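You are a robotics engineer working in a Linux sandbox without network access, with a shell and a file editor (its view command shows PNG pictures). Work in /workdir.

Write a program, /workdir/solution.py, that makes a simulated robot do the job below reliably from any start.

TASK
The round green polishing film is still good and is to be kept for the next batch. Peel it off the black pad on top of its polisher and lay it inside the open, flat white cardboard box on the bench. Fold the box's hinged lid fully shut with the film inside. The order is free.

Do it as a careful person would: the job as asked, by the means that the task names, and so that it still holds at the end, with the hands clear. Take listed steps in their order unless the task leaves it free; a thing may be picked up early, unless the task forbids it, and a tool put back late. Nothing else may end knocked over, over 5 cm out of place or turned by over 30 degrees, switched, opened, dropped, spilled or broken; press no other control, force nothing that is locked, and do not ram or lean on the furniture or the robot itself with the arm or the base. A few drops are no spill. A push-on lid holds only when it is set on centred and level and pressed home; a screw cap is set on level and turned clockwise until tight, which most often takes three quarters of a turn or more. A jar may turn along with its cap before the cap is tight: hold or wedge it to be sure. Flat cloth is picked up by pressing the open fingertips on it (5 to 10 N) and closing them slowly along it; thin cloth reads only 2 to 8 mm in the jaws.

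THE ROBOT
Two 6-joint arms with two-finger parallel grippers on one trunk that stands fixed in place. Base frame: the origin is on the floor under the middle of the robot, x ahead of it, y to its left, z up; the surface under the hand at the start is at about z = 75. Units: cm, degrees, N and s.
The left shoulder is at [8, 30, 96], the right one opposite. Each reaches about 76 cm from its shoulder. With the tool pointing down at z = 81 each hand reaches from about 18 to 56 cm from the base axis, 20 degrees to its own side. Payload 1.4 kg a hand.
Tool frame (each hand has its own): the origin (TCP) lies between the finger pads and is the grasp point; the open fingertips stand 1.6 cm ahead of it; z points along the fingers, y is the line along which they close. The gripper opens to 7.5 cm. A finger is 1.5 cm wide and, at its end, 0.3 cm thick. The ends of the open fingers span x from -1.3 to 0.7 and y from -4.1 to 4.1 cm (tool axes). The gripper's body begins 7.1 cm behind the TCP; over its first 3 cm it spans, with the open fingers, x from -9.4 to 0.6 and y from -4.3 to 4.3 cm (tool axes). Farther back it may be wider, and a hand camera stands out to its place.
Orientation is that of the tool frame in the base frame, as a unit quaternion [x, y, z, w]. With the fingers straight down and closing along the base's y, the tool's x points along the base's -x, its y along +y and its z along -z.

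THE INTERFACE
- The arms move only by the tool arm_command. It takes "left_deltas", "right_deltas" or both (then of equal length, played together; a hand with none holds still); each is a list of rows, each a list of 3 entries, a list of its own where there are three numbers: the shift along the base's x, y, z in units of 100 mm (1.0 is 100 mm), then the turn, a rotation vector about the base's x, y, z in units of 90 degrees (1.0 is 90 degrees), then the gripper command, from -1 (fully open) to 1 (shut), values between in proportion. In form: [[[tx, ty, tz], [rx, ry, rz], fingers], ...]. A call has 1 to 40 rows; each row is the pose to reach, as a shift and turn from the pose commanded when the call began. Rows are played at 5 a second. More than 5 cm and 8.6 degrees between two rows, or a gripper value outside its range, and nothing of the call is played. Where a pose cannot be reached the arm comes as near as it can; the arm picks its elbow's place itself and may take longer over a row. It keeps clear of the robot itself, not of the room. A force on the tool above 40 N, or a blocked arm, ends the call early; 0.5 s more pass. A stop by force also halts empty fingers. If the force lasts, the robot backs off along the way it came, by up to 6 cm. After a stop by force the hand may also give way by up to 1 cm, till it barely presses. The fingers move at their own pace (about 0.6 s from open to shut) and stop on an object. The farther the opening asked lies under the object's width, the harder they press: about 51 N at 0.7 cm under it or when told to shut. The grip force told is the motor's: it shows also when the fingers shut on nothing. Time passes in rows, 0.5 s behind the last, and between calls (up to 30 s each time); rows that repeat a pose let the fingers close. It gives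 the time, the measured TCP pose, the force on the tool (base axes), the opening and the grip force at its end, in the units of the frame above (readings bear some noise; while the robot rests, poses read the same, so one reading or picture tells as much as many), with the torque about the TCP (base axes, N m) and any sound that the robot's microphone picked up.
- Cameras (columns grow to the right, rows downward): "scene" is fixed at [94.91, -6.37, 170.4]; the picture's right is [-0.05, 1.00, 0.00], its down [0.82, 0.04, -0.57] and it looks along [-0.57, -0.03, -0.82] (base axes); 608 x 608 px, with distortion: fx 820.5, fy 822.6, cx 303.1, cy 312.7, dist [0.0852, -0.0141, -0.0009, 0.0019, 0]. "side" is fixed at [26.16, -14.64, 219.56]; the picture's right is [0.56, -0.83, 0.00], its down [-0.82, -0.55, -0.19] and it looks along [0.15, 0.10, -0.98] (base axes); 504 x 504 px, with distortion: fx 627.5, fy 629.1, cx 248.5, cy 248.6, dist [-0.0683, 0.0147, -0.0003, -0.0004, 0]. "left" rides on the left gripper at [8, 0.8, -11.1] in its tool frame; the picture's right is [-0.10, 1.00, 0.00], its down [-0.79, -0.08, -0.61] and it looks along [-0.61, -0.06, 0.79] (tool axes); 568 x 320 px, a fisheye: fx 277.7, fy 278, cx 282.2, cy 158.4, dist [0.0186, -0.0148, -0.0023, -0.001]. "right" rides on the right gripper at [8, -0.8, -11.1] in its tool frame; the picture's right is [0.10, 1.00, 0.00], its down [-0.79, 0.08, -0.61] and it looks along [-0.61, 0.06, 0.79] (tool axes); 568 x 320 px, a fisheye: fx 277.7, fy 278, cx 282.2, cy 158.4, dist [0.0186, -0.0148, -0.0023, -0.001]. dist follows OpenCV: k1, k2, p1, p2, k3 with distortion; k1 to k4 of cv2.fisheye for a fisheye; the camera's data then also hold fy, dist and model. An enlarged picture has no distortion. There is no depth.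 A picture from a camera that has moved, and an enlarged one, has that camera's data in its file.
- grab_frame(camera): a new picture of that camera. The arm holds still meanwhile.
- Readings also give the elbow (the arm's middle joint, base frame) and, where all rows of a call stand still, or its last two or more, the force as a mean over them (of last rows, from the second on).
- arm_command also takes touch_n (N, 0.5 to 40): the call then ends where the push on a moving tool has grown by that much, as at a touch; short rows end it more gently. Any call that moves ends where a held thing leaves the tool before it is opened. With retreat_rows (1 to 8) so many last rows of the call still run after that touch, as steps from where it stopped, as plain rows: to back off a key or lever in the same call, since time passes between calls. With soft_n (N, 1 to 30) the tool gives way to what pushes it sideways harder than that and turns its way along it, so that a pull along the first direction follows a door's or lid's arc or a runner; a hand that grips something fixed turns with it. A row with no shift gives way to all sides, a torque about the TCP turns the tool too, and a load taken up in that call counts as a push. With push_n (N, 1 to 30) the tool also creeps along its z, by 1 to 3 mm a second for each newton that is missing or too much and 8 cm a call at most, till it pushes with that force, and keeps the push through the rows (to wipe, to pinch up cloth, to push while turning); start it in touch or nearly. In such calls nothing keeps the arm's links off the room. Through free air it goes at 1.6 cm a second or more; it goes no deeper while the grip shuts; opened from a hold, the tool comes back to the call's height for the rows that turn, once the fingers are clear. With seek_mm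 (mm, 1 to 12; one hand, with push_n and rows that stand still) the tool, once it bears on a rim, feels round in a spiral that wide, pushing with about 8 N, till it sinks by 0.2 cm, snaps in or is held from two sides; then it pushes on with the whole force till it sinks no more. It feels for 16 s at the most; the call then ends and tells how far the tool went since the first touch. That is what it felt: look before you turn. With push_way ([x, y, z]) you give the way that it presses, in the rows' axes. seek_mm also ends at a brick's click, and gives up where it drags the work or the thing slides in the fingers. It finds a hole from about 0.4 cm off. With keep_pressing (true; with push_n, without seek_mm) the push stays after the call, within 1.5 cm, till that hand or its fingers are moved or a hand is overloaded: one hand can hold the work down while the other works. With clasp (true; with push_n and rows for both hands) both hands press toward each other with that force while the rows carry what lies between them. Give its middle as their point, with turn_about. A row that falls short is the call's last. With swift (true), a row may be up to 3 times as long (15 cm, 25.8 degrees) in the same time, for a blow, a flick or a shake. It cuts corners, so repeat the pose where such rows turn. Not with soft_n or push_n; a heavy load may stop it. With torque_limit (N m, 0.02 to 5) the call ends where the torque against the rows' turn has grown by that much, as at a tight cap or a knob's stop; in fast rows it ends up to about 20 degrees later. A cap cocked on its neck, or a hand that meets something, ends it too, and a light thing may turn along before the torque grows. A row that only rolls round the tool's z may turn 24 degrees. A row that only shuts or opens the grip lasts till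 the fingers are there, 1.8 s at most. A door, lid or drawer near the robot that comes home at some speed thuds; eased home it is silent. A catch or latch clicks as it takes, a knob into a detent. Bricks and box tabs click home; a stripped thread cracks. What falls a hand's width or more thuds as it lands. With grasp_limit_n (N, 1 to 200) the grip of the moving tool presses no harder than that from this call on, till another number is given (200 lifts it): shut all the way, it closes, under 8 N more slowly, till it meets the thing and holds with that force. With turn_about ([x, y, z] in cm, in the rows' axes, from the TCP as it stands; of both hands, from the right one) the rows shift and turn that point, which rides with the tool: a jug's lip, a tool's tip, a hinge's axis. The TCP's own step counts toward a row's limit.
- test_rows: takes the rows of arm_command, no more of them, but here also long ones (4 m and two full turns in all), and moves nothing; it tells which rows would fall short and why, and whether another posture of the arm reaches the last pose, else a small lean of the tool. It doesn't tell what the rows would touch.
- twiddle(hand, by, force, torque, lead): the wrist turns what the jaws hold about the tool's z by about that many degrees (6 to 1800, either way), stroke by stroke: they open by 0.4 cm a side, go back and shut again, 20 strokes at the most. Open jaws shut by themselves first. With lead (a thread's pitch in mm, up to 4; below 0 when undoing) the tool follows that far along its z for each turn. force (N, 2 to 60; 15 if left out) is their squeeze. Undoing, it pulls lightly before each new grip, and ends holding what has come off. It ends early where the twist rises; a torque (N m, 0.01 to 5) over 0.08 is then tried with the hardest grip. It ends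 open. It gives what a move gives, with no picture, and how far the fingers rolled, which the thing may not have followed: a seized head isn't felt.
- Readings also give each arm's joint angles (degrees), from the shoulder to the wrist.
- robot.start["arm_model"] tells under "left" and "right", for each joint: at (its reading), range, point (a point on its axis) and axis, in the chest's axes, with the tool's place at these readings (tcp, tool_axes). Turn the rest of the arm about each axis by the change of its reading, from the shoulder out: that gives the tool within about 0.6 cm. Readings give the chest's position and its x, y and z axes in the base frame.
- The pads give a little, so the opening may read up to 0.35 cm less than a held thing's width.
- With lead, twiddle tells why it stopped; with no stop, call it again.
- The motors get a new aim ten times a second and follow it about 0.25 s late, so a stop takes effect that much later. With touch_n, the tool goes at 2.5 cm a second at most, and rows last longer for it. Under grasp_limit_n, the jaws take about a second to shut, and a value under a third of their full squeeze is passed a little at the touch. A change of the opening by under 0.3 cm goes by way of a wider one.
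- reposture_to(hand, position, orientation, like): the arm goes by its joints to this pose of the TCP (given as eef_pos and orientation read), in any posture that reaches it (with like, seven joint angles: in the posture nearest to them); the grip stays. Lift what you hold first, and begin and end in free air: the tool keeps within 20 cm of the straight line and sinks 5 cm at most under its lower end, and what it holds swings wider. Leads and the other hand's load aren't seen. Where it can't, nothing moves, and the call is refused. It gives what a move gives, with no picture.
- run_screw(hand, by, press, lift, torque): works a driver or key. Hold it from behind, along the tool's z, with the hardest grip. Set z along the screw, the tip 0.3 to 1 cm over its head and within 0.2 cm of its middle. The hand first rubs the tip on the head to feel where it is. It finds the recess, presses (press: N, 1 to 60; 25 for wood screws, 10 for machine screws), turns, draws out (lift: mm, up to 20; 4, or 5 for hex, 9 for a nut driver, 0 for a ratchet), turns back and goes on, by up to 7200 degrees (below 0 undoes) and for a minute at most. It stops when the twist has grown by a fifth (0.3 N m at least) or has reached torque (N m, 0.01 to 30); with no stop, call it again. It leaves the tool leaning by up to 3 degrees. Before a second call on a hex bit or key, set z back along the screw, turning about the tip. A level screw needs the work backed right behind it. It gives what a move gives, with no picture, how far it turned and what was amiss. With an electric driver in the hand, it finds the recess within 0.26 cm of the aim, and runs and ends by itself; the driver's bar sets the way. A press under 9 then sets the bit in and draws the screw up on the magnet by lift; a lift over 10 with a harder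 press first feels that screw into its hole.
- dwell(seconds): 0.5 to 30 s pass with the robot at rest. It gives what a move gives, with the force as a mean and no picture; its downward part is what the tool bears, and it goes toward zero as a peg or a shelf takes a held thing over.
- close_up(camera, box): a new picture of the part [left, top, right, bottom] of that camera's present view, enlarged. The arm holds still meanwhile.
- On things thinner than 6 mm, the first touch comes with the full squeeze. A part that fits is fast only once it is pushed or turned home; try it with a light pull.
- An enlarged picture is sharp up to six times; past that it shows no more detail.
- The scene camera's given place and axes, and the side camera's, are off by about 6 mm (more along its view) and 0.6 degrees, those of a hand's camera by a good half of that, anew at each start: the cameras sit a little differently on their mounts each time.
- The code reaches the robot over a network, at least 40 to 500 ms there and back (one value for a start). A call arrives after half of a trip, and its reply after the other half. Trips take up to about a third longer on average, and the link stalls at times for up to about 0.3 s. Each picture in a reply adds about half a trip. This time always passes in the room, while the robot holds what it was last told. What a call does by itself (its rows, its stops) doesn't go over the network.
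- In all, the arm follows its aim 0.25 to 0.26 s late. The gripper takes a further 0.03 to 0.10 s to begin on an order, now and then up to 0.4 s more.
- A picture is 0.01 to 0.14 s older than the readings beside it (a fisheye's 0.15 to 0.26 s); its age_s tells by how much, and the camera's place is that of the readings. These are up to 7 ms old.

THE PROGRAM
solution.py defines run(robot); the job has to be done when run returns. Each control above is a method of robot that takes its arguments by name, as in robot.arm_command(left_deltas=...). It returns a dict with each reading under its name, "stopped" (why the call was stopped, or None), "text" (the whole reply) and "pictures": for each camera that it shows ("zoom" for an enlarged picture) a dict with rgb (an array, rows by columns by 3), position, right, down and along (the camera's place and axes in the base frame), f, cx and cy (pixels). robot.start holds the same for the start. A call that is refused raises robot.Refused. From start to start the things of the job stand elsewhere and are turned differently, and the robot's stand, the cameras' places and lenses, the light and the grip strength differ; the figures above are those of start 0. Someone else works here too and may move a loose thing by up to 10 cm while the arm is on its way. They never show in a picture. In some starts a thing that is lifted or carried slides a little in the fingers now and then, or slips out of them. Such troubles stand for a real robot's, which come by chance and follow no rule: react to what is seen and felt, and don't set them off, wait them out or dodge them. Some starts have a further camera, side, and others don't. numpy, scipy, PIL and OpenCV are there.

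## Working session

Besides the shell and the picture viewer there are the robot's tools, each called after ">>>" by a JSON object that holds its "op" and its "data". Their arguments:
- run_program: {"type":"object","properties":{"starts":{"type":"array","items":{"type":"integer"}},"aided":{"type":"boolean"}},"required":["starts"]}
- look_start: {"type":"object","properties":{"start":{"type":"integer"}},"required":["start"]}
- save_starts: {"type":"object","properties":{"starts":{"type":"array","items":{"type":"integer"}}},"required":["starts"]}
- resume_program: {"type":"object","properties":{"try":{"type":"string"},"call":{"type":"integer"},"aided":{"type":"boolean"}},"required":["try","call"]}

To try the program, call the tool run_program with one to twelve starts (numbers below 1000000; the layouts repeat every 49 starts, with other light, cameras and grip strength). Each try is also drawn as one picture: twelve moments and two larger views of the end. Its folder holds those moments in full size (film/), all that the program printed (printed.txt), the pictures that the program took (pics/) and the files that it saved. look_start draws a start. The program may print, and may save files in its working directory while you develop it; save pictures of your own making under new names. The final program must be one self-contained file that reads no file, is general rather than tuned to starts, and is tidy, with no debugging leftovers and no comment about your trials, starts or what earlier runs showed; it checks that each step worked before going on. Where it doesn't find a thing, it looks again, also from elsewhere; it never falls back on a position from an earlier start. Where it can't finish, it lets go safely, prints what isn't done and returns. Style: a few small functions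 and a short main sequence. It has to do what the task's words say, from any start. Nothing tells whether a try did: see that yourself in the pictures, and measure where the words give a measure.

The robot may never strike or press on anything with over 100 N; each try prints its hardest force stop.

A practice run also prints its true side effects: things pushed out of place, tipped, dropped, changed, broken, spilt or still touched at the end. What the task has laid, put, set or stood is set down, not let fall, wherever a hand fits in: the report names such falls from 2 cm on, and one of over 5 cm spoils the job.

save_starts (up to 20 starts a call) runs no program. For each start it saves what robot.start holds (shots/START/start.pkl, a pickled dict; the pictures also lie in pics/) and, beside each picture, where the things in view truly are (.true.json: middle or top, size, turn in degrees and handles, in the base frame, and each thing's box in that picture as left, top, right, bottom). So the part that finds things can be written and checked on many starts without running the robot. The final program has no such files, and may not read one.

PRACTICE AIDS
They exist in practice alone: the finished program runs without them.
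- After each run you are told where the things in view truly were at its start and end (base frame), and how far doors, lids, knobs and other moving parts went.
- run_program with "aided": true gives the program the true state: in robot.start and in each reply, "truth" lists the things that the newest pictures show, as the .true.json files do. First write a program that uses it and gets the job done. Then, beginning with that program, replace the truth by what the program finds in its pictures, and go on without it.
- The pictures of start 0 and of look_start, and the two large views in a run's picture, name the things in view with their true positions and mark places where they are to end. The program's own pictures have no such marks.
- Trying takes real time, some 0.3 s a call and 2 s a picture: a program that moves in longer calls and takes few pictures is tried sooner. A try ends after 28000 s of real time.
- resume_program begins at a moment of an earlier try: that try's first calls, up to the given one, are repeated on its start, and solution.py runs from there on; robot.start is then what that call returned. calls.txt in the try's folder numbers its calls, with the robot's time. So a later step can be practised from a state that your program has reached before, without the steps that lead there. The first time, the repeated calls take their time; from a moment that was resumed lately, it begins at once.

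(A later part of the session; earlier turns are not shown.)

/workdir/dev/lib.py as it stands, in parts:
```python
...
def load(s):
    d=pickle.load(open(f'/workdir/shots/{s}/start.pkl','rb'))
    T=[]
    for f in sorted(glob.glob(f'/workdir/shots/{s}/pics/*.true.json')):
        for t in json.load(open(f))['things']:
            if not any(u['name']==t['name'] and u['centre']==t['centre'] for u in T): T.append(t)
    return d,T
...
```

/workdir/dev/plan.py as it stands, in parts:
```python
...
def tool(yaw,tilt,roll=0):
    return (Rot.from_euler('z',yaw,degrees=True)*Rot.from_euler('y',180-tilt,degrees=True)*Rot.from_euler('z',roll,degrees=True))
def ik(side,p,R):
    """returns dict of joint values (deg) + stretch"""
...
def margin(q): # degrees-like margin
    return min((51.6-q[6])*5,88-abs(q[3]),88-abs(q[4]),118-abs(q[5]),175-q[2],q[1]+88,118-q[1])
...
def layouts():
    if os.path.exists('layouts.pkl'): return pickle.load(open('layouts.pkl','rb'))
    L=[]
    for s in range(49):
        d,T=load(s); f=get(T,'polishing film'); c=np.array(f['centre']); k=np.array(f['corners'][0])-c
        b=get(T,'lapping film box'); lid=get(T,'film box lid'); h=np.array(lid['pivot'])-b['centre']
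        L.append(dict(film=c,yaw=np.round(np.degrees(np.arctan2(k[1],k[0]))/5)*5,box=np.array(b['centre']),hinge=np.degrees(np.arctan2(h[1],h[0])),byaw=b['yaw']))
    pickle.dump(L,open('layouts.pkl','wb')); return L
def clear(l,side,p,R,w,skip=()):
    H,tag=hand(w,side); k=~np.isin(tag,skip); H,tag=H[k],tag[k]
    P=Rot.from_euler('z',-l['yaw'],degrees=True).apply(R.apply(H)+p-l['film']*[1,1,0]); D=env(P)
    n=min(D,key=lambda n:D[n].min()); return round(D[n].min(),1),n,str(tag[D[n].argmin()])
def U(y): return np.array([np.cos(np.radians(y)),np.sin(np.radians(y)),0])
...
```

```bash
cd /workdir; cat dev/lib.py dev/plan.py dev/e4.py dev/e5.py dev/e7.py dev/mont.py
```

```text
import pickle,json,glob,os
import numpy as np, cv2
def load(s):
    d=pickle.load(open(f'/workdir/shots/{s}/start.pkl','rb'))
    T=[]
    for f in sorted(glob.glob(f'/workdir/shots/{s}/pics/*.true.json')):
        for t in json.load(open(f))['things']:
            if not any(u['name']==t['name'] and u['centre']==t['centre'] for u in T): T.append(t)
    return d,T
def get(T,n): return next(t for t in T if t['name']==n)
def loadpic(f):
    p=json.load(open(f[:-4]+'.json'))
    for k in ('position','right','down','along','dist'):
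        if k in p: p[k]=np.array(p[k],float)
    p['rgb']=cv2.imread(f)[:,:,::-1].copy()
    return p
def axes(p): return np.array([p['right'],p['down'],p['along']])
def project(p,X):
    c=(np.atleast_2d(X)-p['position'])@axes(p).T
    K=np.array([[p['f'],0,p['cx']],[0,p.get('fy',p['f']),p['cy']],[0,0,1.]])
    if p.get('model')=='fisheye':
        r=np.hypot(c[:,0],c[:,1]); th=np.arctan2(r,c[:,2]); k=p['dist']
        td=th*(1+k[0]*th**2+k[1]*th**4+k[2]*th**6+k[3]*th**8)
        return c[:,:2]*(td/np.maximum(r,1e-9))[:,None]*[K[0,0],K[1,1]]+K[:2,2]
    return cv2.projectPoints(c,np.zeros(3),np.zeros(3),K,np.array(p.get('dist',np.zeros(5)),float))[0][:,0]
def rays(p,uv):
    uv=np.atleast_2d(uv).astype(float)
    K=np.array([[p['f'],0,p['cx']],[0,p.get('fy',p['f']),p['cy']],[0,0,1.]])
    if p.get('model')=='fisheye': n=cv2.fisheye.undistortPoints(uv[:,None],K,np.array(p['dist'],float))[:,0]
    else: n=cv2.undistortPoints(uv[:,None],K,np.array(p.get('dist',np.zeros(5)),float))[:,0]
    d=np.c_[n,np.ones(len(n))]@axes(p)
    return d/np.linalg.norm(d,axis=1)[:,None]
def tri(obs):
    A=np.zeros((3,3));b=np.zeros(3)
    for p,uv in obs:
        d=rays(p,uv)[0];M=np.eye(3)-np.outer(d,d);A+=M;b+=M@p['position']
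    return np.linalg.solve(A,b)
import numpy as np, pickle, os
from scipy.spatial.transform import Rotation as Rot
from lib import load,get
def tool(yaw,tilt,roll=0):
    return (Rot.from_euler('z',yaw,degrees=True)*Rot.from_euler('y',180-tilt,degrees=True)*Rot.from_euler('z',roll,degrees=True))
def ik(side,p,R):
    """returns dict of joint values (deg) + stretch"""
    M=R.as_matrix(); W=p-M@[4.42,0,16.6]-[6,30*side,96]
    q1=np.arctan2(W[1],W[0]); M=Rot.from_euler('z',-q1).as_matrix()@M
    z=M[:,2]; q5=np.arcsin(z[1]); ph=np.arctan2(z[0],-z[2])
    a=np.hypot(W[0],W[1])-2-7.41*np.sin(ph); b=W[2]+7.41*np.cos(ph); D=np.hypot(a,b)
    c=np.clip((D*D-26.4**2-25.22**2)/(2*26.4*25.22),-1,1); e=np.arccos(c)
    up=np.arctan2(b,a)+np.arctan2(25.22*np.sin(e),26.4+25.22*np.cos(e))
    x0=np.array([-np.cos(ph),0,-np.sin(ph)]); q6=np.arctan2(np.cross(x0,M[:,0])@z,x0@M[:,0])
    q2=90-np.degrees(up); q3=np.degrees(e)+13.76; q4=180-np.degrees(ph)-q2-q3
    return np.array([np.degrees(q1),q2,q3,q4,np.degrees(q5),np.degrees(q6),D])
def margin(q): # degrees-like margin
    return min((51.6-q[6])*5,88-abs(q[3]),88-abs(q[4]),118-abs(q[5]),175-q[2],q[1]+88,118-q[1])
def hand(w,side):
    P=[];tag=[]
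    def box(x,y,z,t,st=1.0):
        g=np.stack(np.meshgrid(*[np.linspace(a,b,int(abs(b-a)/st)+2) for a,b in (x,y,z)]),-1).reshape(-1,3); P.append(g);tag.extend([t]*len(g))
    box((-9.4,.6),(-4.3,4.3),(-7.1,-9.5),'body',1.5); box((-7.3,-1.5),(-2.9,2.9),(-10,-24),'motor',2); box((7.2,10.2),(side*.8-1.3,side*.8+1.3),(-10.4,-13.4),'cam')
    box((-1.5,7.5),(side*.6-.5,side*.6+.5),(-11.5,-12.7),'stalk')
    for s in(1,-1):
        for z in np.arange(1.6,-7.1,-0.86):
            t=min(1,(1.6-z)/6.6); x0=np.interp(z,[-7,-5.5,-4,1.6],[-8.3,-8.3,-4.6,-.8])
            box((x0,.6),(s*w/2,s*(w/2+.3+2.3*t)),(z,z),'tip' if z>-1.5 else 'finger')
    return np.vstack(P),np.array(tag)
def seg(P,a,b):
    a=np.array(a,float);b=np.array(b,float);t=np.clip((P-a)@(b-a)/((b-a)@(b-a)),0,1);return np.linalg.norm(P-a-t[:,None]*(b-a),axis=1)
def cyl(P,c,r,z):
    a=np.hypot(P[:,0]-c[0],P[:,1]-c[1])-r;b=P[:,2]-z
    return np.minimum(np.maximum(a,b),0)+np.hypot(np.maximum(a,0),np.maximum(b,0))
def bx(P,c,h):
    d=abs(P-c)-h; return np.minimum(d.max(1),0)+np.linalg.norm(np.maximum(d,0),axis=1)
def env(P):
    """P in polisher frame (film centre origin, z absolute)"""
    D={}
    posts=[(-10.2,-9.6),(-10,9.2),(8.6,-9.8),(8.8,9)]
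    D['post']=np.min([np.minimum(cyl(P,c,1.7,103),cyl(P,c,1.3,107.3)) for c in posts],0)
    D['lever']=np.min([seg(P,(-10.2,-9.6,104),(-9.7,-14.3,105.1))-.9,seg(P,(-10,9.2,104),(-11.4,13.6,105.1))-.9]+[seg(P,(*c,102.7),(c[0]*.78,c[1]*.78,102.7))-.45 for c in posts],0)
    slope=(P[:,0]+12.7)*-.91+(P[:,2]-94)*.43
    D['body']=np.maximum(bx(P,[-3.5,-.2,86.75],[14.7,11.9,11.75]),np.minimum(slope,-12.7-P[:,0]))
    D['platen']=np.minimum(cyl(P,(0,0),7.4,101.3),cyl(P,(-.7,-.3),9.1,99.8))
    D['bottle']=cyl(P,(-15.5,18.6),2.8,91); D['tub']=bx(P,[-20.8,-31.6,80],[6.5,8,5])
    return D
def layouts():
    if os.path.exists('layouts.pkl'): return pickle.load(open('layouts.pkl','rb'))
    L=[]
    for s in range(49):
        d,T=load(s); f=get(T,'polishing film'); c=np.array(f['centre']); k=np.array(f['corners'][0])-c
        b=get(T,'lapping film box'); lid=get(T,'film box lid'); h=np.array(lid['pivot'])-b['centre']
        L.append(dict(film=c,yaw=np.round(np.degrees(np.arctan2(k[1],k[0]))/5)*5,box=np.array(b['centre']),hinge=np.degrees(np.arctan2(h[1],h[0])),byaw=b['yaw']))
    pickle.dump(L,open('layouts.pkl','wb')); return L
def clear(l,side,p,R,w,skip=()):
    H,tag=hand(w,side); k=~np.isin(tag,skip); H,tag=H[k],tag[k]
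    P=Rot.from_euler('z',-l['yaw'],degrees=True).apply(R.apply(H)+p-l['film']*[1,1,0]); D=env(P)
    n=min(D,key=lambda n:D[n].min()); return round(D[n].min(),1),n,str(tag[D[n].argmin()])
def U(y): return np.array([np.cos(np.radians(y)),np.sin(np.radians(y)),0])
def liddist(l,P,ang=125):
    Q=Rot.from_euler('z',-l['hinge'],degrees=True).apply(P-l['box']*[1,1,0])-[7,0,76.5]
    e=np.array([-np.cos(np.radians(ang)),0,np.sin(np.radians(ang))]); n=np.array([e[2],0,-e[0]])
    return bx(np.c_[Q@e,Q[:,1],Q@n],[7.5,0,0],[7.6,7.1,.1])
def run(robot):
    c=np.array(truth(robot.start,'polishing film')['centre'])
    B=np.array(truth(robot.start,'lapping film box')['centre'])*[1,1,0]+[0,0,75.2]
    a=Arm(robot,'right'); yaw=5; u=U(yaw)
    def shot(X,r=14):
        p=robot.grab_frame(camera='right')['pictures']['right']; o=zoom(robot,'scene',X,r); log('   film',tf(o)); return p,o
    a.go(a.cp+[0,0,12],tag='up')
    jgo(a,[48,-14,114],tool(yaw,45),g=1,tag='look')
    R=tool(yaw,66); tip=c-1.8*u
    p=tip-R.apply([0.5,0,1.6])+[0,0,.7]
    a.go(p-6*u+[0,0,6],R,tag='pre')
    a.go(p+[0,0,1.5],R,tag='above')
    a.go(p+[0,0,-1.2],step=0.3,tag='down')
    a.go(a.cp-5.3*u,step=0.3,tag='drag')
    a.go(a.cp+[0,0,4]+.8*u,step=0.5,tag='lift')
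    R=tool(yaw,72,-90)
    a.go(c-15*u+[0,0,8],tool(yaw,60,0),tag='back')
    a.go(c-15*u+[0,0,5],R,g=gw(2.6),tag='roll'); p=robot.grab_frame(camera='right')['pictures']['right']
    f=film_fit(p,c-4*u); log(f); f=f[0]
    t=f-6.4*u+[0,0,.6]
    a.go(t-3.5*u+[0,0,.6],R,tag='pregrasp')
    settle(a,t,R,tag='in',step=0.6)
    a.go(g=1,n=5,hold=4,tag='close'); shot(c-6*u)
    a.go(a.cp+[0,0,4],step=0.5,tag='lift')
    a.go(a.cp+[0,0,4]-12*u,step=1.5,tag='lift')
    hd=-85; v=U(hd); R=tool(hd,15,-90)
    jgo(a,B+[-2,0,28],Rot.from_euler('y',-30,degrees=True)*R,tag='over')
    jgo(a,B+1.5*v+[0,0,15],R,tag='hover'); p,o=shot(B+[0,0,6],16)
    log('rel',R.inv().apply(np.array(tf(o)[0])-a.p))
SC={k:(np.array(v) if isinstance(v,list) else v) for k,v in SCENEJSON.items()}; SC['rgb']=np.zeros((608,608,3))
def run(robot):
    B=np.array([41.7,-11.3,75.2]); robot.start.setdefault('pictures',{})['scene']=SC
    a=Arm(robot,'right'); hd=-85; v=U(hd); R=tool(hd,15,-90); a.cp,a.cR,a.g=B+1.5*v+[0,0,15],R,1
    def shot(X,r=13):
        p=robot.grab_frame(camera='right')['pictures']['right']; o=zoom(robot,'scene',X,r); log('   film',tf(o),truth(o,'lapping film box')['centre']); return p,o
    X=B+[0,0,4]
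    a.go(B+2*v+[0,0,11.6],step=.6,tag='down'); shot(X)
    for al,h in ((0,9.8),(-1.8,7.3),(-3,5),(-3.9,3)):
        a.go(B+al*v+[0,0,h],step=.5,tag='roll'); shot(X)
    a.go(g=gw(1.5),n=5,hold=2,tag='open'); shot(X)
    a.go(a.cp+[0,0,3],step=.4,tag='up'); shot(X)
    a.go(a.cp+[0,0,7],step=1,tag='up'); shot(X)
SC={k:(np.array(v) if isinstance(v,list) else v) for k,v in SCENEJSON.items()}; SC['rgb']=np.zeros((608,608,3))
def run(robot):
    B=np.array([41.7,-11.3,75.2]); robot.start.setdefault('pictures',{})['scene']=SC
    a=Arm(robot,'right'); a.cp,a.cR,a.g=np.array([41.36,-7.41,88.2]),tool(-85,15,-90),gw(1.5)
    H=np.array([34.7,-11.9,76.5]); u=U(5); R=tool(5,20,-90)
    def shot(pic=True):
        o=zoom(robot,'scene',B+[-3,0,5],16); b=truth(o,'lapping film box'); l=truth(o,'film box lid'); log('   ',b and (b['centre'],b['yaw'],b['tilt']),l and l['now'])
    def at(ang,rho,off=0.5):
        t=np.radians(ang); e=np.cos(t)*u+[0,0,np.sin(t)]; n=-np.sin(t)*u+[0,0,np.cos(t)]
        return H+rho*e+off*n-R.apply([0,0,1.6])
    jgo(a,np.array([38,-11,98.]),Rot.from_euler('y',-20,degrees=True)*a.cR,g=1,tag='up')
    jgo(a,at(135,12)+[0,0,11]-3*u,R,tag='over')
    a.go(at(135,12)-3*u,tag='behind'); a.go(at(135,12),step=.6); shot()
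    for a0,a1 in ((135,110),(110,80),(80,45),(45,15),(15,5)):
        a.play([(at(t,12),R,1) for t in np.arange(a0,a1-.1,-2.5)],tag='arc%d'%a1); shot()
    a.go(at(0,12,-.6),step=.15,tag='press'); shot()
    a.go(at(0,12,6),step=.5,tag='up'); shot()
    robot.dwell(seconds=5); shot()
import sys,cv2,numpy as np
out=sys.argv[1]; ncol=int(sys.argv[2]); W=int(sys.argv[3]); fs=sys.argv[4:]
ims=[]
for f in fs:
    im=cv2.imread(f); h,w=im.shape[:2]; im=cv2.resize(im,(W,int(W*h/w)),interpolation=cv2.INTER_AREA if W<w else cv2.INTER_CUBIC)
    cv2.putText(im,f.split('/')[-1][:-4],(5,18),0,0.55,(0,0,255),2); ims.append(im)
while len(ims)%ncol: ims.append(ims[0]*0)
rows=[]
for i in range(0,len(ims),ncol):
    r=ims[i:i+ncol]; H=max(a.shape[0] for a in r)
    rows.append(np.hstack([np.pad(a,((0,H-a.shape[0]),(0,0),(0,0))) for a in r]))
cv2.imwrite(out,np.vstack(rows))
```

View /workdir/start0/pics/000_scene.png

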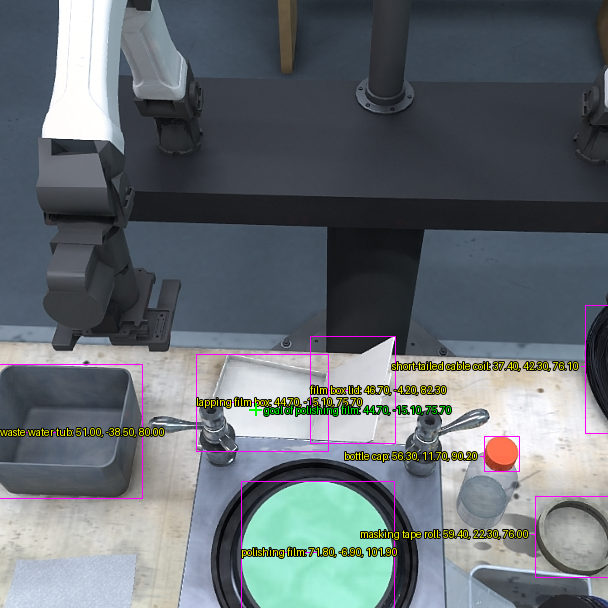

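```bash
cd /workdir; ls shots/0 shots/0/pics runs/009_start2 runs/009_start2/pics; cat shots/0/pics/*scene*.true.json | head -c 5000; cd dev; python3 -c "
from plan import *
for i,l in enumerate(layouts()):
    b=Rot.from_euler('z',-l['yaw'],degrees=True).apply(l['box']-l['film'])
    print(i,l['film'].round(0),l['yaw'],l['box'].round(0)[:2],round(l['hinge']),b.round(0)[:2],round((l['hinge']-l['yaw']+180)%360-180))
"
```

```text
runs/009_start2:
calls.txt
film
film.png
log.txt
pics
printed.txt
solution.py

runs/009_start2/pics:
028_right.json
028_right.png
029_zoom.json
029_zoom.png
032_right.json
032_right.png
033_zoom.json
033_zoom.png
035_right.json
035_right.png
036_zoom.json
036_zoom.png
038_right.json
038_right.png
039_zoom.json
039_zoom.png
042_right.json
042_right.png
043_zoom.json
043_zoom.png
046_right.json
046_right.png
047_zoom.json
047_zoom.png
049_right.json
049_right.png
050_zoom.json
050_zoom.png
052_right.json
052_right.png
053_zoom.json
053_zoom.png

shots/0:
pics
start.pkl

shots/0/pics:
000_left.json
000_left.png
000_left.true.json
000_right.json
000_right.png
000_right.true.json
000_scene.json
000_scene.png
000_scene.true.json
000_side.json
000_side.png
000_side.true.json
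{"time_s": 0.0, "things": [{"name": "polishing film", "centre": [71.8, -6.9, 101.9], "corners": [[78.2, -6.9, 101.9], [71.8, -0.6, 101.9], [65.5, -6.9, 101.9], [71.8, -13.3, 101.9]], "top_z": 101.9, "box": [241, 481, 394, 628]}, {"name": "lapping film box", "centre": [44.7, -15.1, 75.7], "size": [14.0, 14.0, 1.4], "yaw": -11.0, "tilt": 0, "foot_top_z": [75.0, 76.4], "box": [196, 354, 328, 451]}, {"name": "film box lid", "centre": [46.7, -4.2, 82.3], "handles": [[47.5, 0.0, 88.3]], "moves": "turns", "axis": [-0.98, 0.18, 0.0], "pivot": [46.0, -8.2, 76.5], "now": 125.0, "shut_open": [0.0, 125.0], "box": [310, 336, 395, 443]}, {"name": "start key", "centre": [55.4, 36.2, 87.0], "handles": [[55.3, 36.2, 87.0]], "moves": "slides", "axis": [0.91, 0.0, -0.43], "now": -0.0, "shut_open": [0.0, 0.1]}, {"name": "waste water tub", "centre": [51.0, -38.5, 80.0], "size": [16.0, 13.0, 10.0], "yaw": -90.0, "tilt": 0, "foot_top_z": [75.0, 85.0], "box": [-12, 364, 142, 498]}, {"name": "mains switch", "centre": [53.4, 33.4, 78.5], "handles": [[53.0, 33.3, 78.5]], "moves": "turns", "axis": [0.0, 0.0, 1.0], "pivot": [53.4, 33.4, 78.5], "now": 12.0, "shut_open": [-12.0, 12.0]}, {"name": "clear key", "centre": [55.4, 38.4, 87.0], "handles": [[55.3, 38.4, 87.0]], "moves": "slides", "axis": [0.91, 0.0, -0.43], "now": -0.0, "shut_open": [0.0, 0.1]}, {"name": "short-tailed cable coil", "centre": [37.4, 42.3, 76.1], "size": [31.2, 31.2, 2.2], "yaw": -90.0, "tilt": 0, "foot_top_z": [75.0, 77.2], "box": [585, 305, 619, 433]}, {"name": "down key", "centre": [55.4, 42.9, 87.0], "handles": [[55.3, 42.9, 87.0]], "moves": "slides", "axis": [0.91, 0.0, -0.43], "now": -0.0, "shut_open": [0.0, 0.1]}, {"name": "up key", "centre": [55.4, 45.1, 87.0], "handles": [[55.3, 45.1, 87.0]], "moves": "slides", "axis":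 [0.91, 0.0, -0.43], "now": -0.0, "shut_open": [0.0, 0.1]}, {"name": "mains switch", "centre": [53.9, -15.2, 78.5], "handles": [[53.5, -15.3, 78.5]], "moves": "turns", "axis": [0.0, 0.0, 1.0], "pivot": [53.9, -15.2, 78.5], "now": 12.0, "shut_open": [-12.0, 12.0]}, {"name": "mode key", "centre": [55.4, 47.4, 87.0], "handles": [[55.3, 47.4, 87.0]], "moves": "slides", "axis": [0.91, 0.0, -0.43], "now": -0.0, "shut_open": [0.0, 0.1]}, {"name": "start key", "centre": [55.9, -12.5, 87.0], "handles": [[55.8, -12.5, 87.0]], "moves": "slides", "axis": [0.91, -0.01, -0.43], "now": -0.0, "shut_open": [0.0, 0.1]}, {"name": "bottle cap", "centre": [56.3, 11.7, 90.2], "size": [3.3, 3.3, 1.4], "yaw": -70.0, "tilt": 0, "foot_top_z": [89.5, 90.9], "box": [484, 436, 519, 471]}, {"name": "masking tape roll", "centre": [59.4, 22.3, 76.0], "size": [8.7, 8.7, 2.0], "yaw": -60.0, "tilt": 0, "foot_top_z": [75.0, 77.0], "box": [535, 496, 619, 577]}, {"name": "front right clamp lever", "centre": [59.7, 32.4, 104.3], "handles": [[56.9, 33.2, 105.1]], "moves": "turns", "axis": [0.0, 0.0, -1.0], "pivot": [61.1, 32.2, 103.0], "now": 112.0, "shut_open": [0.0, 115.0]}]}0 [ 72.  -7. 102.] 0.0 [ 45. -15.] 79 [-27.  -8.] 79
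1 [ 67.   8. 102.] 0.0 [39.  1.] -97 [-28.  -8.] -97
2 [ 72.  -7. 102.] 0.0 [ 42. -11.] -175 [-30.  -4.] -175
3 [ 72.  -7. 102.] 0.0 [43.  1.] 101 [-29.   8.] 101
4 [ 72.  -7. 102.] 0.0 [42. -3.] 104 [-30.   4.] 104
5 [ 72.   3. 102.] 0.0 [43. -2.] -92 [-29.  -5.] -92
6 [ 72.  -7. 102.] 0.0 [ 43. -18.] 178 [-29. -11.] 178
7 [ 62.   3. 102.] 0.0 [31.  5.] -88 [-30.   2.] -88
8 [ 72.  -7. 102.] 0.0 [ 42. -14.] 180 [-29.  -8.] -180
9 [ 67. -12. 102.] 0.0 [ 38. -19.] 178 [-29.  -7.] 178
10 [ 63.  32. 102.] 45.0 [44. 10.] -73 [-29.  -1.] -118
11 [ 72.  -7. 102.] 0.0 [41. -1.] 83 [-31.   6.] 83
12 [ 72.  -7. 102.] 0.0 [ 45. -10.] 175 [-27.  -4.] 175
13 [ 72.   3. 102.] 0.0 [44.  6.] 173 [-28.   3.] 173
14 [ 72.  -7. 102.] 0.0 [ 42. -15.] 114 [-30.  -8.] 114
15 [ 72.  -2. 102.] 0.0 [ 43. -10.] 63 [-29.  -8.] 63
16 [ 77.  25. 102.] 45.0 [54.  4.] -129 [-31.   1.] -174
17 [ 67.  -7. 102.] 0.0 [ 38. -15.] -92 [-28.  -8.] -92
18 [ 72.  -7. 102.] 0.0 [42. -0.] 108 [-30.   7.] 108
19 [ 74. -27. 102.] -45.0 [59. -1.] 124 [-29.   7.] 169
20 [ 72.  -7. 102.] 0.0 [ 44. -12.] -179 [-28.  -5.] -179
21 [ 67.  -2. 102.] 0.0 [38.  8.] 97 [-29.  10.] 97
22 [ 60. -49. 102.] -45.0 [ 43. -24.] 141 [-29.   5.] -174
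23 [ 67.   3. 102.] 0.0 [39. -4.] -74 [-28.  -7.] -74
24 [ 77.  18. 102.] 45.0 [54. -1.] -78 [-30.   3.] -123
25 [ 72.  -7. 102.] 0.0 [44. -2.] 83 [-28.   5.] 83
26 [ 72.  -2. 102.] 0.0 [43.  2.] 120 [-29.   4.] 120
27 [ 67.   3. 102.] 0.0 [38.  6.] -113 [-29.   3.] -113
28 [ 72.   3. 102.] 0.0 [42. 12.] 94 [-30.   9.] 94
29 [ 67.  -2. 102.] 0.0 [35. -1.] -90 [-32.   1.] -90
30 [ 72.  -2. 102.] 0.0 [40.  6.] -88 [-31.   8.] -88
31 [ 72.  -7. 102.] 0.0 [45. -4.] 94 [-27.   3.] 94
32 [ 72.  13. 102.] 0.0 [42. 11.] 161 [-30.  -2.] 161
33 [ 72.  -7. 102.] 0.0 [ 42. -15.] -176 [-30.  -8.] -176
34 [ 72.  -7. 102.] 0.0 [44. -5.] 90 [-28.   2.] 90
35 [ 67. -12. 102.] 0.0 [38. -3.] 78 [-29.   9.] 78
36 [ 72.   3. 102.] 0.0 [42.  1.] 92 [-30.  -2.] 92
37 [ 72.   3. 102.] 0.0 [42.  8.] -81 [-30.   5.] -81
38 [ 72.  -7. 102.] 0.0 [ 44. -10.] -165 [-28.  -3.] -165
39 [ 72.  -7. 102.] 0.0 [42. -7.] -102 [-29.  -0.] -102
40 [ 72.  -7. 102.] 0.0 [41.  2.] -91 [-31.   9.] -91
41 [ 72.   3. 102.] 0.0 [42.  0.] 67 [-30.  -3.] 67
42 [ 72.  -7. 102.] 0.0 [ 43. -18.] 108 [-29. -12.] 108
43 [ 72.   3. 102.] 0.0 [42. -4.] -97 [-30.  -7.] -97
44 [ 72. -17. 102.] 0.0 [ 43. -23.] 163 [-29.  -6.] 163
45 [ 62.   3. 102.] 0.0 [33. 11.] 81 [-29.   8.] 81
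46 [ 77.  32. 102.] 45.0 [59.  9.] -145 [-29.  -4.] 170
47 [ 62.   3. 102.] 0.0 [32. -3.] -67 [-30.  -6.] -67
48 [ 62.  -7. 102.] 0.0 [31. -8.] 88 [-31.  -1.] 88
```

```bash
cd /workdir; python3 dev/mont.py dev/m.png 4 450 runs/009_start2/pics/0{28,32,35,38}_right.png runs/009_start2/pics/0{29,33,36,39}_zoom.png runs/009_start2/pics/0{42,46,49,52}_right.png runs/009_start2/pics/0{43,47,50,53}_zoom.png; cat runs/009_start2/log.txt | cut -c1-260; cat runs/008_start2/log.txt | cut -c1-260
```

```text
down t 41.7 cmd [ 41.87 -13.29  86.8 ] p [ 41.93 -13.13  87.37] dR [-0.27 -0.73  0.07] w 0.13  
   film ([41.9, -14.5, 81.9], [[48.3, -14.3, 81.4], [48.2, -14.1, 83.0], [35.6, -15.0, 82.4], [35.7, -15.2, 80.8]]) [41.7, -11.3, 75.7]
roll t 43.8 cmd [ 41.7 -11.3  85. ] p [ 41.76 -11.68  85.4 ] dR [-0.64 -0.15  0.22] w 0.13  
   film ([41.9, -14.1, 80.2], [[47.1, -15.8, 77.1], [47.6, -12.7, 82.5], [35.9, -13.2, 82.0], [37.0, -16.2, 76.6]]) [41.7, -11.3, 75.7]
roll t 46.0 cmd [41.54 -9.51 82.5 ] p [41.61 -9.94 82.92] dR [-0.76 -0.03  0.32] w 0.13  
   film ([41.8, -12.9, 78.1], [[46.0, -16.4, 75.4], [47.4, -10.9, 80.0], [35.7, -11.6, 79.5], [37.0, -15.9, 75.5]]) [41.7, -11.3, 75.7]
roll t 48.2 cmd [41.44 -8.31 80.2 ] p [41.44 -8.68 80.66] dR [-0.76 -0.03  0.32] w 0.13  
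   film ([41.7, -12.3, 76.6], [[45.9, -16.4, 75.4], [47.3, -9.6, 77.7], [35.6, -10.4, 77.2], [37.0, -16.0, 75.4]]) [41.7, -11.3, 75.7]
roll t 50.1 cmd [41.36 -7.41 78.2 ] p [41.39 -7.69 78.68] dR [-0.52 -0.13  0.33] w 0.13  
   film ([41.7, -11.9, 75.8], [[45.9, -16.4, 75.4], [46.3, -7.9, 76.9], [36.4, -8.6, 76.6], [37.0, -16.0, 75.4]]) [41.7, -11.3, 75.7]
open t 58.4 cmd [41.36 -7.41 78.2 ] p [41.47 -7.77 78.7 ] dR [-0.52 -0.13  0.33] w 1.52  
   film ([41.7, -11.9, 76.3], [[47.0, -15.1, 75.4], [46.4, -8.0, 77.6], [36.3, -8.9, 77.7], [38.2, -17.1, 75.4]]) [41.7, -11.3, 75.7]
up t 60.9 cmd [41.36 -7.41 81.2 ] p [41.16 -7.7  80.37] dR [-0.8   0.87  0.08] w 1.52  
   film ([41.6, -12.0, 76.9], [[45.9, -16.3, 75.4], [46.2, -8.2, 78.7], [36.2, -9.3, 78.7], [36.9, -16.1, 75.5]]) [41.7, -11.3, 75.7]
up t 63.1 cmd [41.36 -7.41 88.2 ] p [41.29 -7.6  87.34] dR [-0.8   0.87  0.08] w 1.52  
   film ([41.6, -11.7, 75.4], [[47.2, -8.7, 75.5], [38.7, -6.0, 75.4], [36.0, -14.6, 75.4], [44.6, -17.3, 75.4]]) [41.7, -11.3, 75.7]
up t 1.6 cmd [ 39.74 -30.12 100.43] p [ 39.65 -30.25 100.34] dR [ 0.    0.23 -0.23] w 7.51  
look t 4.4 cmd [ 48. -14. 114.] p [ 48.05 -13.95 113.24] dR [-0.34  1.36  0.47] w 0.03  
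pre t 6.4 cmd [ 62.78  -7.69 109.71] p [ 62.38  -7.87 109.76] dR [ 0.42  0.55 -0.2 ] w 0.03  
above t 7.6 cmd [ 68.75  -7.17 105.21] p [ 68.39  -7.09 105.85] dR [ 0.85 -0.77 -0.37] w 0.03  
down t 10.2 cmd [ 68.75  -7.17 102.51] p [ 69.06  -6.84 103.9 ] dR [ 1.35 -1.83 -0.21] w 0.03  
drag t 14.3 cmd [ 63.47  -7.63 102.51] p [ 64.48  -7.63 103.87] dR [ 1.19 -2.73 -0.33] w 0.03  
lift t 16.7 cmd [ 64.27  -7.56 106.51] p [ 64.22  -7.75 106.97] dR [ 0.01 -0.39 -0.36] w 0.03  
back t 18.1 cmd [ 56.86  -8.21 109.9 ] p [ 57.15  -8.16 109.58] dR [-0.09 -0.32  0.23] w 0.03  
roll t 22.4 cmd [ 56.86  -8.21 106.9 ] p [ 57.02  -8.34 106.29] dR [-0.32  0.58 -0.6 ] w 2.64  
(array([ 68.89,  -7.68, 102.12]), array([ 1.64, -1.54]), np.float64(0.3428246140029791))
pregrasp t 23.6 cmd [ 59.03  -8.55 103.32] p [ 58.97  -8.47 103.76] dR [ 0.35 -0.43 -0.35] w 2.64  
in t 25.4 cmd [ 62.52  -8.24 102.72] p [ 62.28  -8.29 103.22] dR [ 0.47 -0.54 -0.37] w 2.64  
in+ t 26.2 cmd [ 62.75  -8.19 102.22] p [ 62.54  -8.21 102.69] dR [ 0.59 -0.43 -0.17] w 2.64  
close t 29.0 cmd [ 62.75  -8.19 102.22] p [ 62.69  -8.16 103.11] dR [ 0.9  -1.18 -0.27] w 0.13  
   film ([68.3, -7.8, 102.0], [[72.7, -12.4, 101.9], [72.9, -3.4, 101.9], [63.9, -3.3, 102.1], [63.7, -12.2, 102.1]])
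lift t 31.5 cmd [ 62.75  -8.19 106.22] p [ 62.82  -8.09 105.05] dR [-0.48  0.85 -0.3 ] w 0.13  
lift t 33.9 cmd [ 50.8   -9.24 110.22] p [ 51.26  -9.04 110.22] dR [ 0.   -0.17  0.22] w 0.13  
over t 38.1 cmd [ 39.7 -11.3 103.2] p [ 39.66 -11.38 103.22] dR [-0.4  -0.18  0.63] w 0.13  
hover t 40.1 cmd [ 41.83 -12.79  90.2 ] p [ 41.7  -12.87  90.48] dR [-0.4  -0.28  0.01] w 0.13  
   film ([41.7, -14.3, 85.0], [[48.0, -13.8, 84.3], [48.0, -13.6, 85.9], [35.8, -14.6, 87.2], [35.5, -15.4, 84.1]])
rel [0.12 0.04 5.66]
```

View /workdir/dev/m.png

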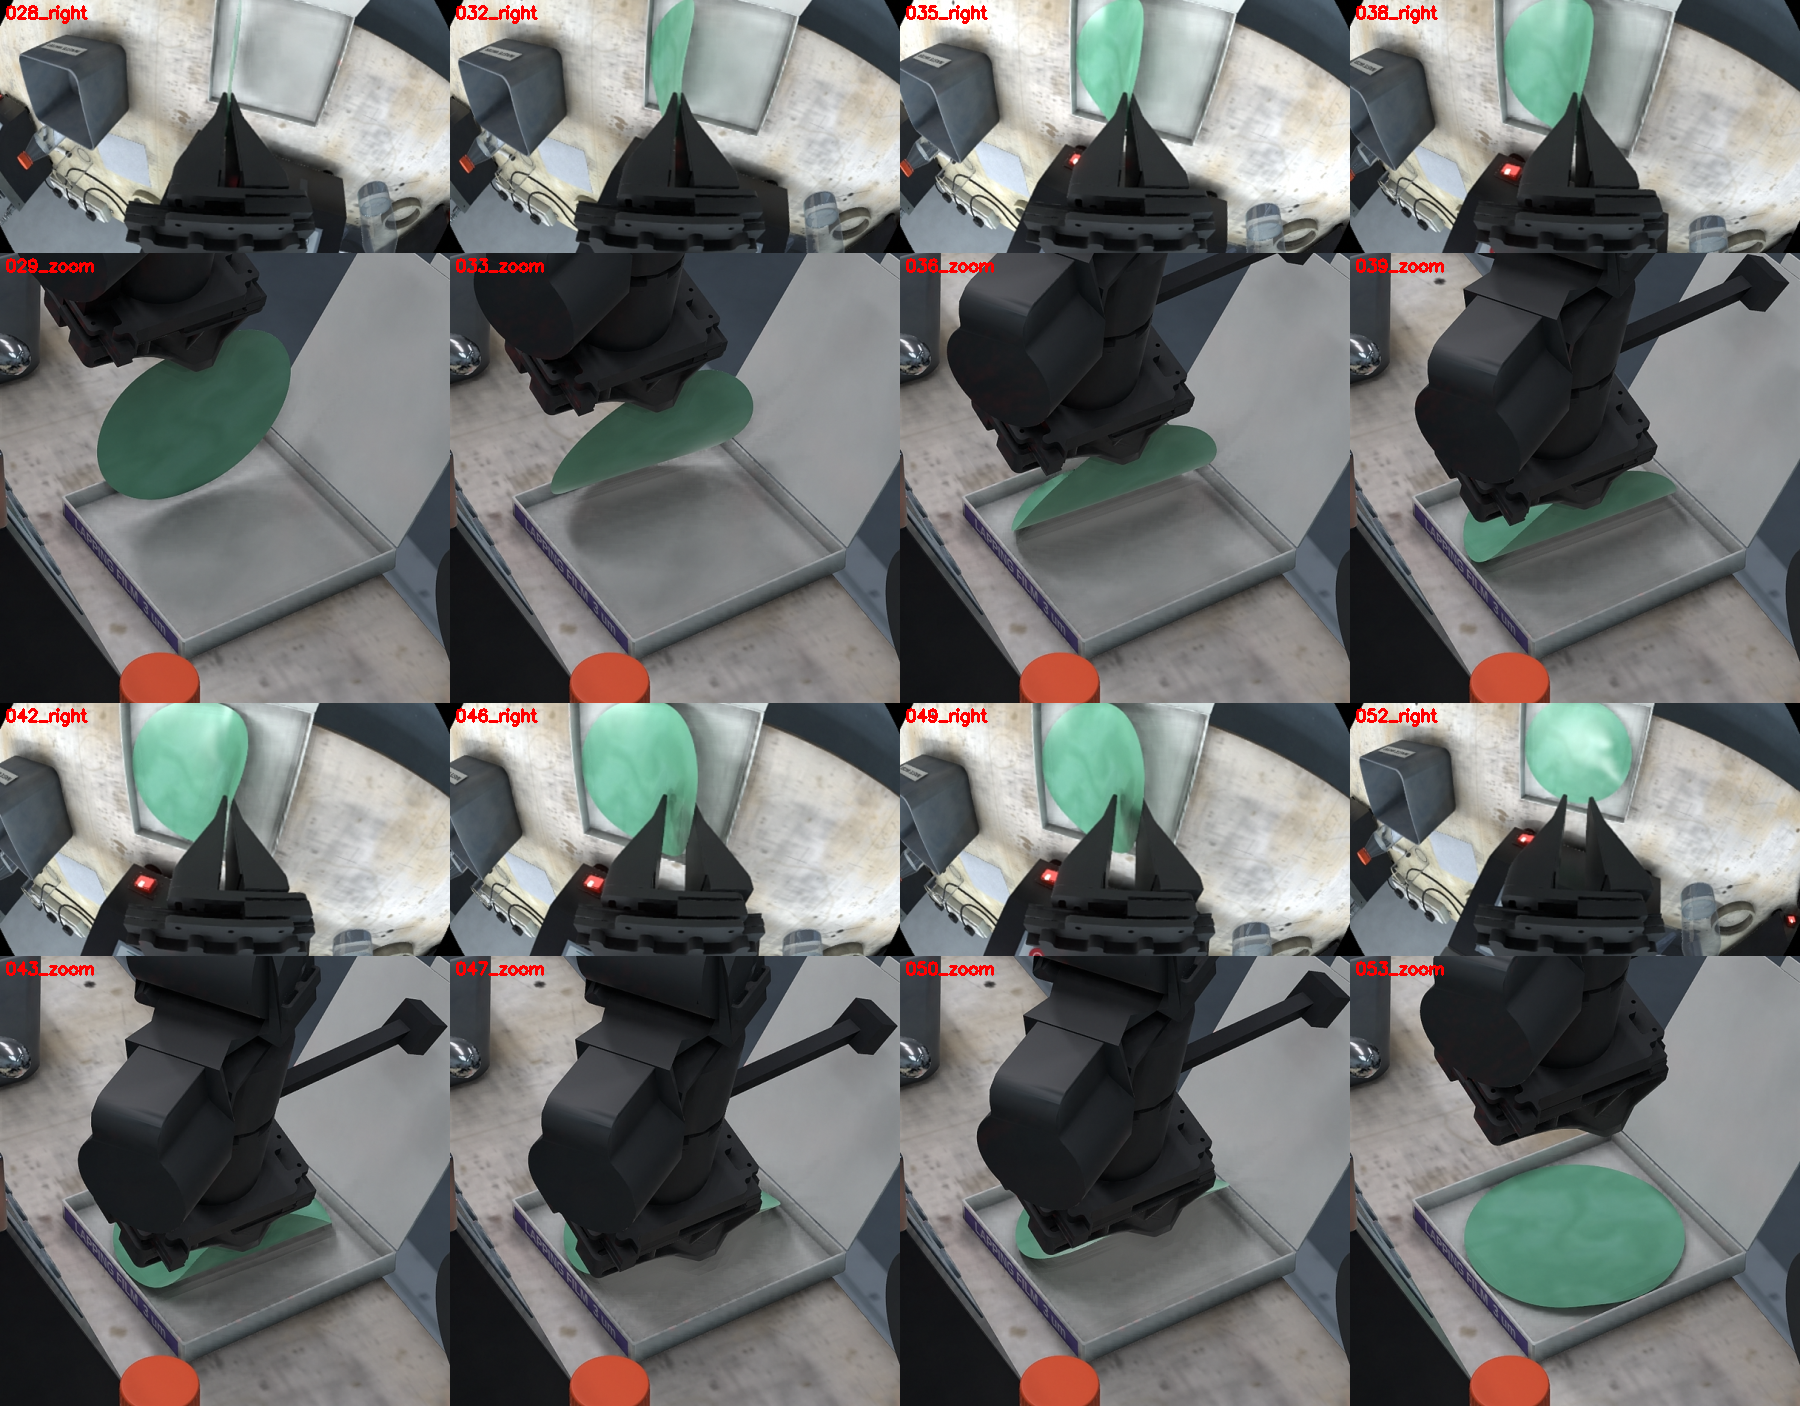

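```bash
cd /workdir/dev; python3 -c "
from lib import *
d,T=load(0)
for s in ('left','right'):
    print(d['arm_model'][s])
    break
print(d.keys())
"; cat > t12.py <<'E'
from plan import *
L=layouts()
for tilt,z,dx,dy in ((35,103,2,12),(40,104,2,12),(30,102,2,10),(45,106,2,12),(25,101,0,10)):
    out=[]
    for i,l in enumerate(L):
        sg=1 if l['film'][1]>0 else -1
        g=l['film']-29*U(l['yaw']); g[2]=z
        hd=np.degrees(np.arctan2(g[1]-30*sg,g[0]-6))
        p=g+dx*U(hd)+dy*U(hd+90*sg)
        hd=np.degrees(np.arctan2(p[1]-30*sg,p[0]-6))
        R=tool(hd,tilt,90*sg); q=ik(sg,p,R)
        out.append((round(margin(q)),clear(l,sg,p,R,0)[0],i,q.round(0).tolist()))
    print(tilt,z,sorted(out)[:2],sorted(out,key=lambda o:o[1])[:2])
for r,z,t in ((24,99,0),(24,97,0),(28,99,10),(24,99,15),(20,99,10),(26,101,20)):
    print(r,z,t,ik(1,np.array([6+r,30,z]),tool(0,t)).round(0))
E
python3 t12.py
```

```text
{'at': [-0.23, 26.27, 0.0, 91.86, 61.95, 89.6, -0.21], 'range': [[-148.0, 173.0], [-88.0, 118.0], [0.0, 0.0], [2.0, 175.0], [-88.0, 88.0], [2.0, 178.0], [-118.0, 118.0]], 'point': [[6.0, 30.0, -4.09], [8.0, 30.01, 0.0], [8.0, 30.01, 0.0], [19.69, 30.05, 23.67], [44.12, 30.15, 17.41], [48.06, 30.17, 10.0], [44.1, 30.13, 6.48]], 'axis': [[0.0, 0.0, -1.0], [-0.004, 1.0, 0.0], [0.0, 0.0, 0.0], [-0.004, 1.0, 0.0], [-0.004, 1.0, 0.0], [1.0, 0.004, -0.0015], [0.0015, 0.0069, 1.0]], 'slides': [False, False, False, False, False, False, False], 'tcp': [39.68, 30.04, -6.61], 'tool_axes': [[-1.0, -0.0004, 0.0015], [-0.0004, 1.0, -0.0069], [-0.0015, -0.0069, -1.0]]}
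dict_keys(['stopped', 'text', 't', 'left_eef_pos', 'left_orientation', 'left_wrist_force', 'left_ft_torque', 'left_width', 'left_grasp_force', 'left_joint angles', 'left_elbow', 'right_eef_pos', 'right_orientation', 'right_wrist_force', 'right_ft_torque', 'right_width', 'right_grasp_force', 'right_joint angles', 'right_elbow', 'chest position', 'chest axes', 'pictures', 'arm_model'])
35 103 [(-15, np.float64(3.2), 24, [-27.0, 61.0, 14.0, 71.0, 3.0, 86.0, 55.0]), (-1, np.float64(3.3), 16, [-21.0, 59.0, 14.0, 72.0, 3.0, 86.0, 52.0])] [(-15, np.float64(3.2), 24, [-27.0, 61.0, 14.0, 71.0, 3.0, 86.0, 55.0]), (34, np.float64(3.3), 10, [-19.0, 8.0, 94.0, 43.0, 4.0, 84.0, 39.0])]
40 104 [(-8, np.float64(4.1), 24, [-27.0, 60.0, 14.0, 66.0, 3.0, 86.0, 53.0]), (7, np.float64(4.1), 16, [-21.0, 45.0, 41.0, 54.0, 3.0, 86.0, 50.0])] [(34, np.float64(4.1), 10, [-19.0, 5.0, 99.0, 37.0, 5.0, 84.0, 38.0]), (7, np.float64(4.1), 16, [-21.0, 45.0, 41.0, 54.0, 3.0, 86.0, 50.0])]
30 102 [(-22, np.float64(3.5), 24, [-29.0, 61.0, 14.0, 75.0, 2.0, 86.0, 56.0]), (-7, np.float64(3.8), 16, [-22.0, 60.0, 14.0, 77.0, 2.0, 86.0, 53.0])] [(-22, np.float64(3.5), 24, [-29.0, 61.0, 14.0, 75.0, 2.0, 86.0, 56.0]), (-7, np.float64(3.8), 16, [-22.0, 60.0, 14.0, 77.0, 2.0, 86.0, 53.0])]
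45 106 [(-2, np.float64(5.8), 24, [-27.0, 59.0, 14.0, 63.0, 3.0, 87.0, 52.0]), (12, np.float64(6.2), 16, [-21.0, 39.0, 49.0, 47.0, 4.0, 86.0, 49.0])] [(-2, np.float64(5.8), 24, [-27.0, 59.0, 14.0, 63.0, 3.0, 87.0, 52.0]), (34, np.float64(6.2), 7, [-37.0, -5.0, 107.0, 33.0, 6.0, 84.0, 36.0])]
25 101 [(-21, np.float64(3.0), 24, [-28.0, 61.0, 14.0, 80.0, 2.0, 86.0, 56.0]), (-6, np.float64(3.8), 16, [-22.0, 60.0, 14.0, 82.0, 2.0, 85.0, 53.0])] [(-21, np.float64(3.0), 24, [-28.0, 61.0, 14.0, 80.0, 2.0, 86.0, 56.0]), (-6, np.float64(3.8), 16, [-22.0, 60.0, 14.0, 82.0, 2.0, 85.0, 53.0])]
24 99 0 [  0.   3. 100.  78.   0.   0.  38.]
24 97 0 [  0.   3. 104.  73.   0.   0.  36.]
28 99 10 [ 0.  2. 99. 69.  0.  0. 38.]
24 99 15 [  0. -11. 112.  65.   0.   0.  34.]
20 99 10 [  0. -15. 115.  71.   0.   0.  33.]
26 101 20 [  0. -11. 108.  63.   0.   0.  35.]
```

```bash
cd /workdir; python3 dev/mont.py dev/m.png 3 600 $(for s in 10 16 19 22 24 46 7 45 48; do ls shots/$s/pics/000_side.png 2>/dev/null || ls shots/$s/pics/000_scene.png; done)
```

```text
(no output)
```

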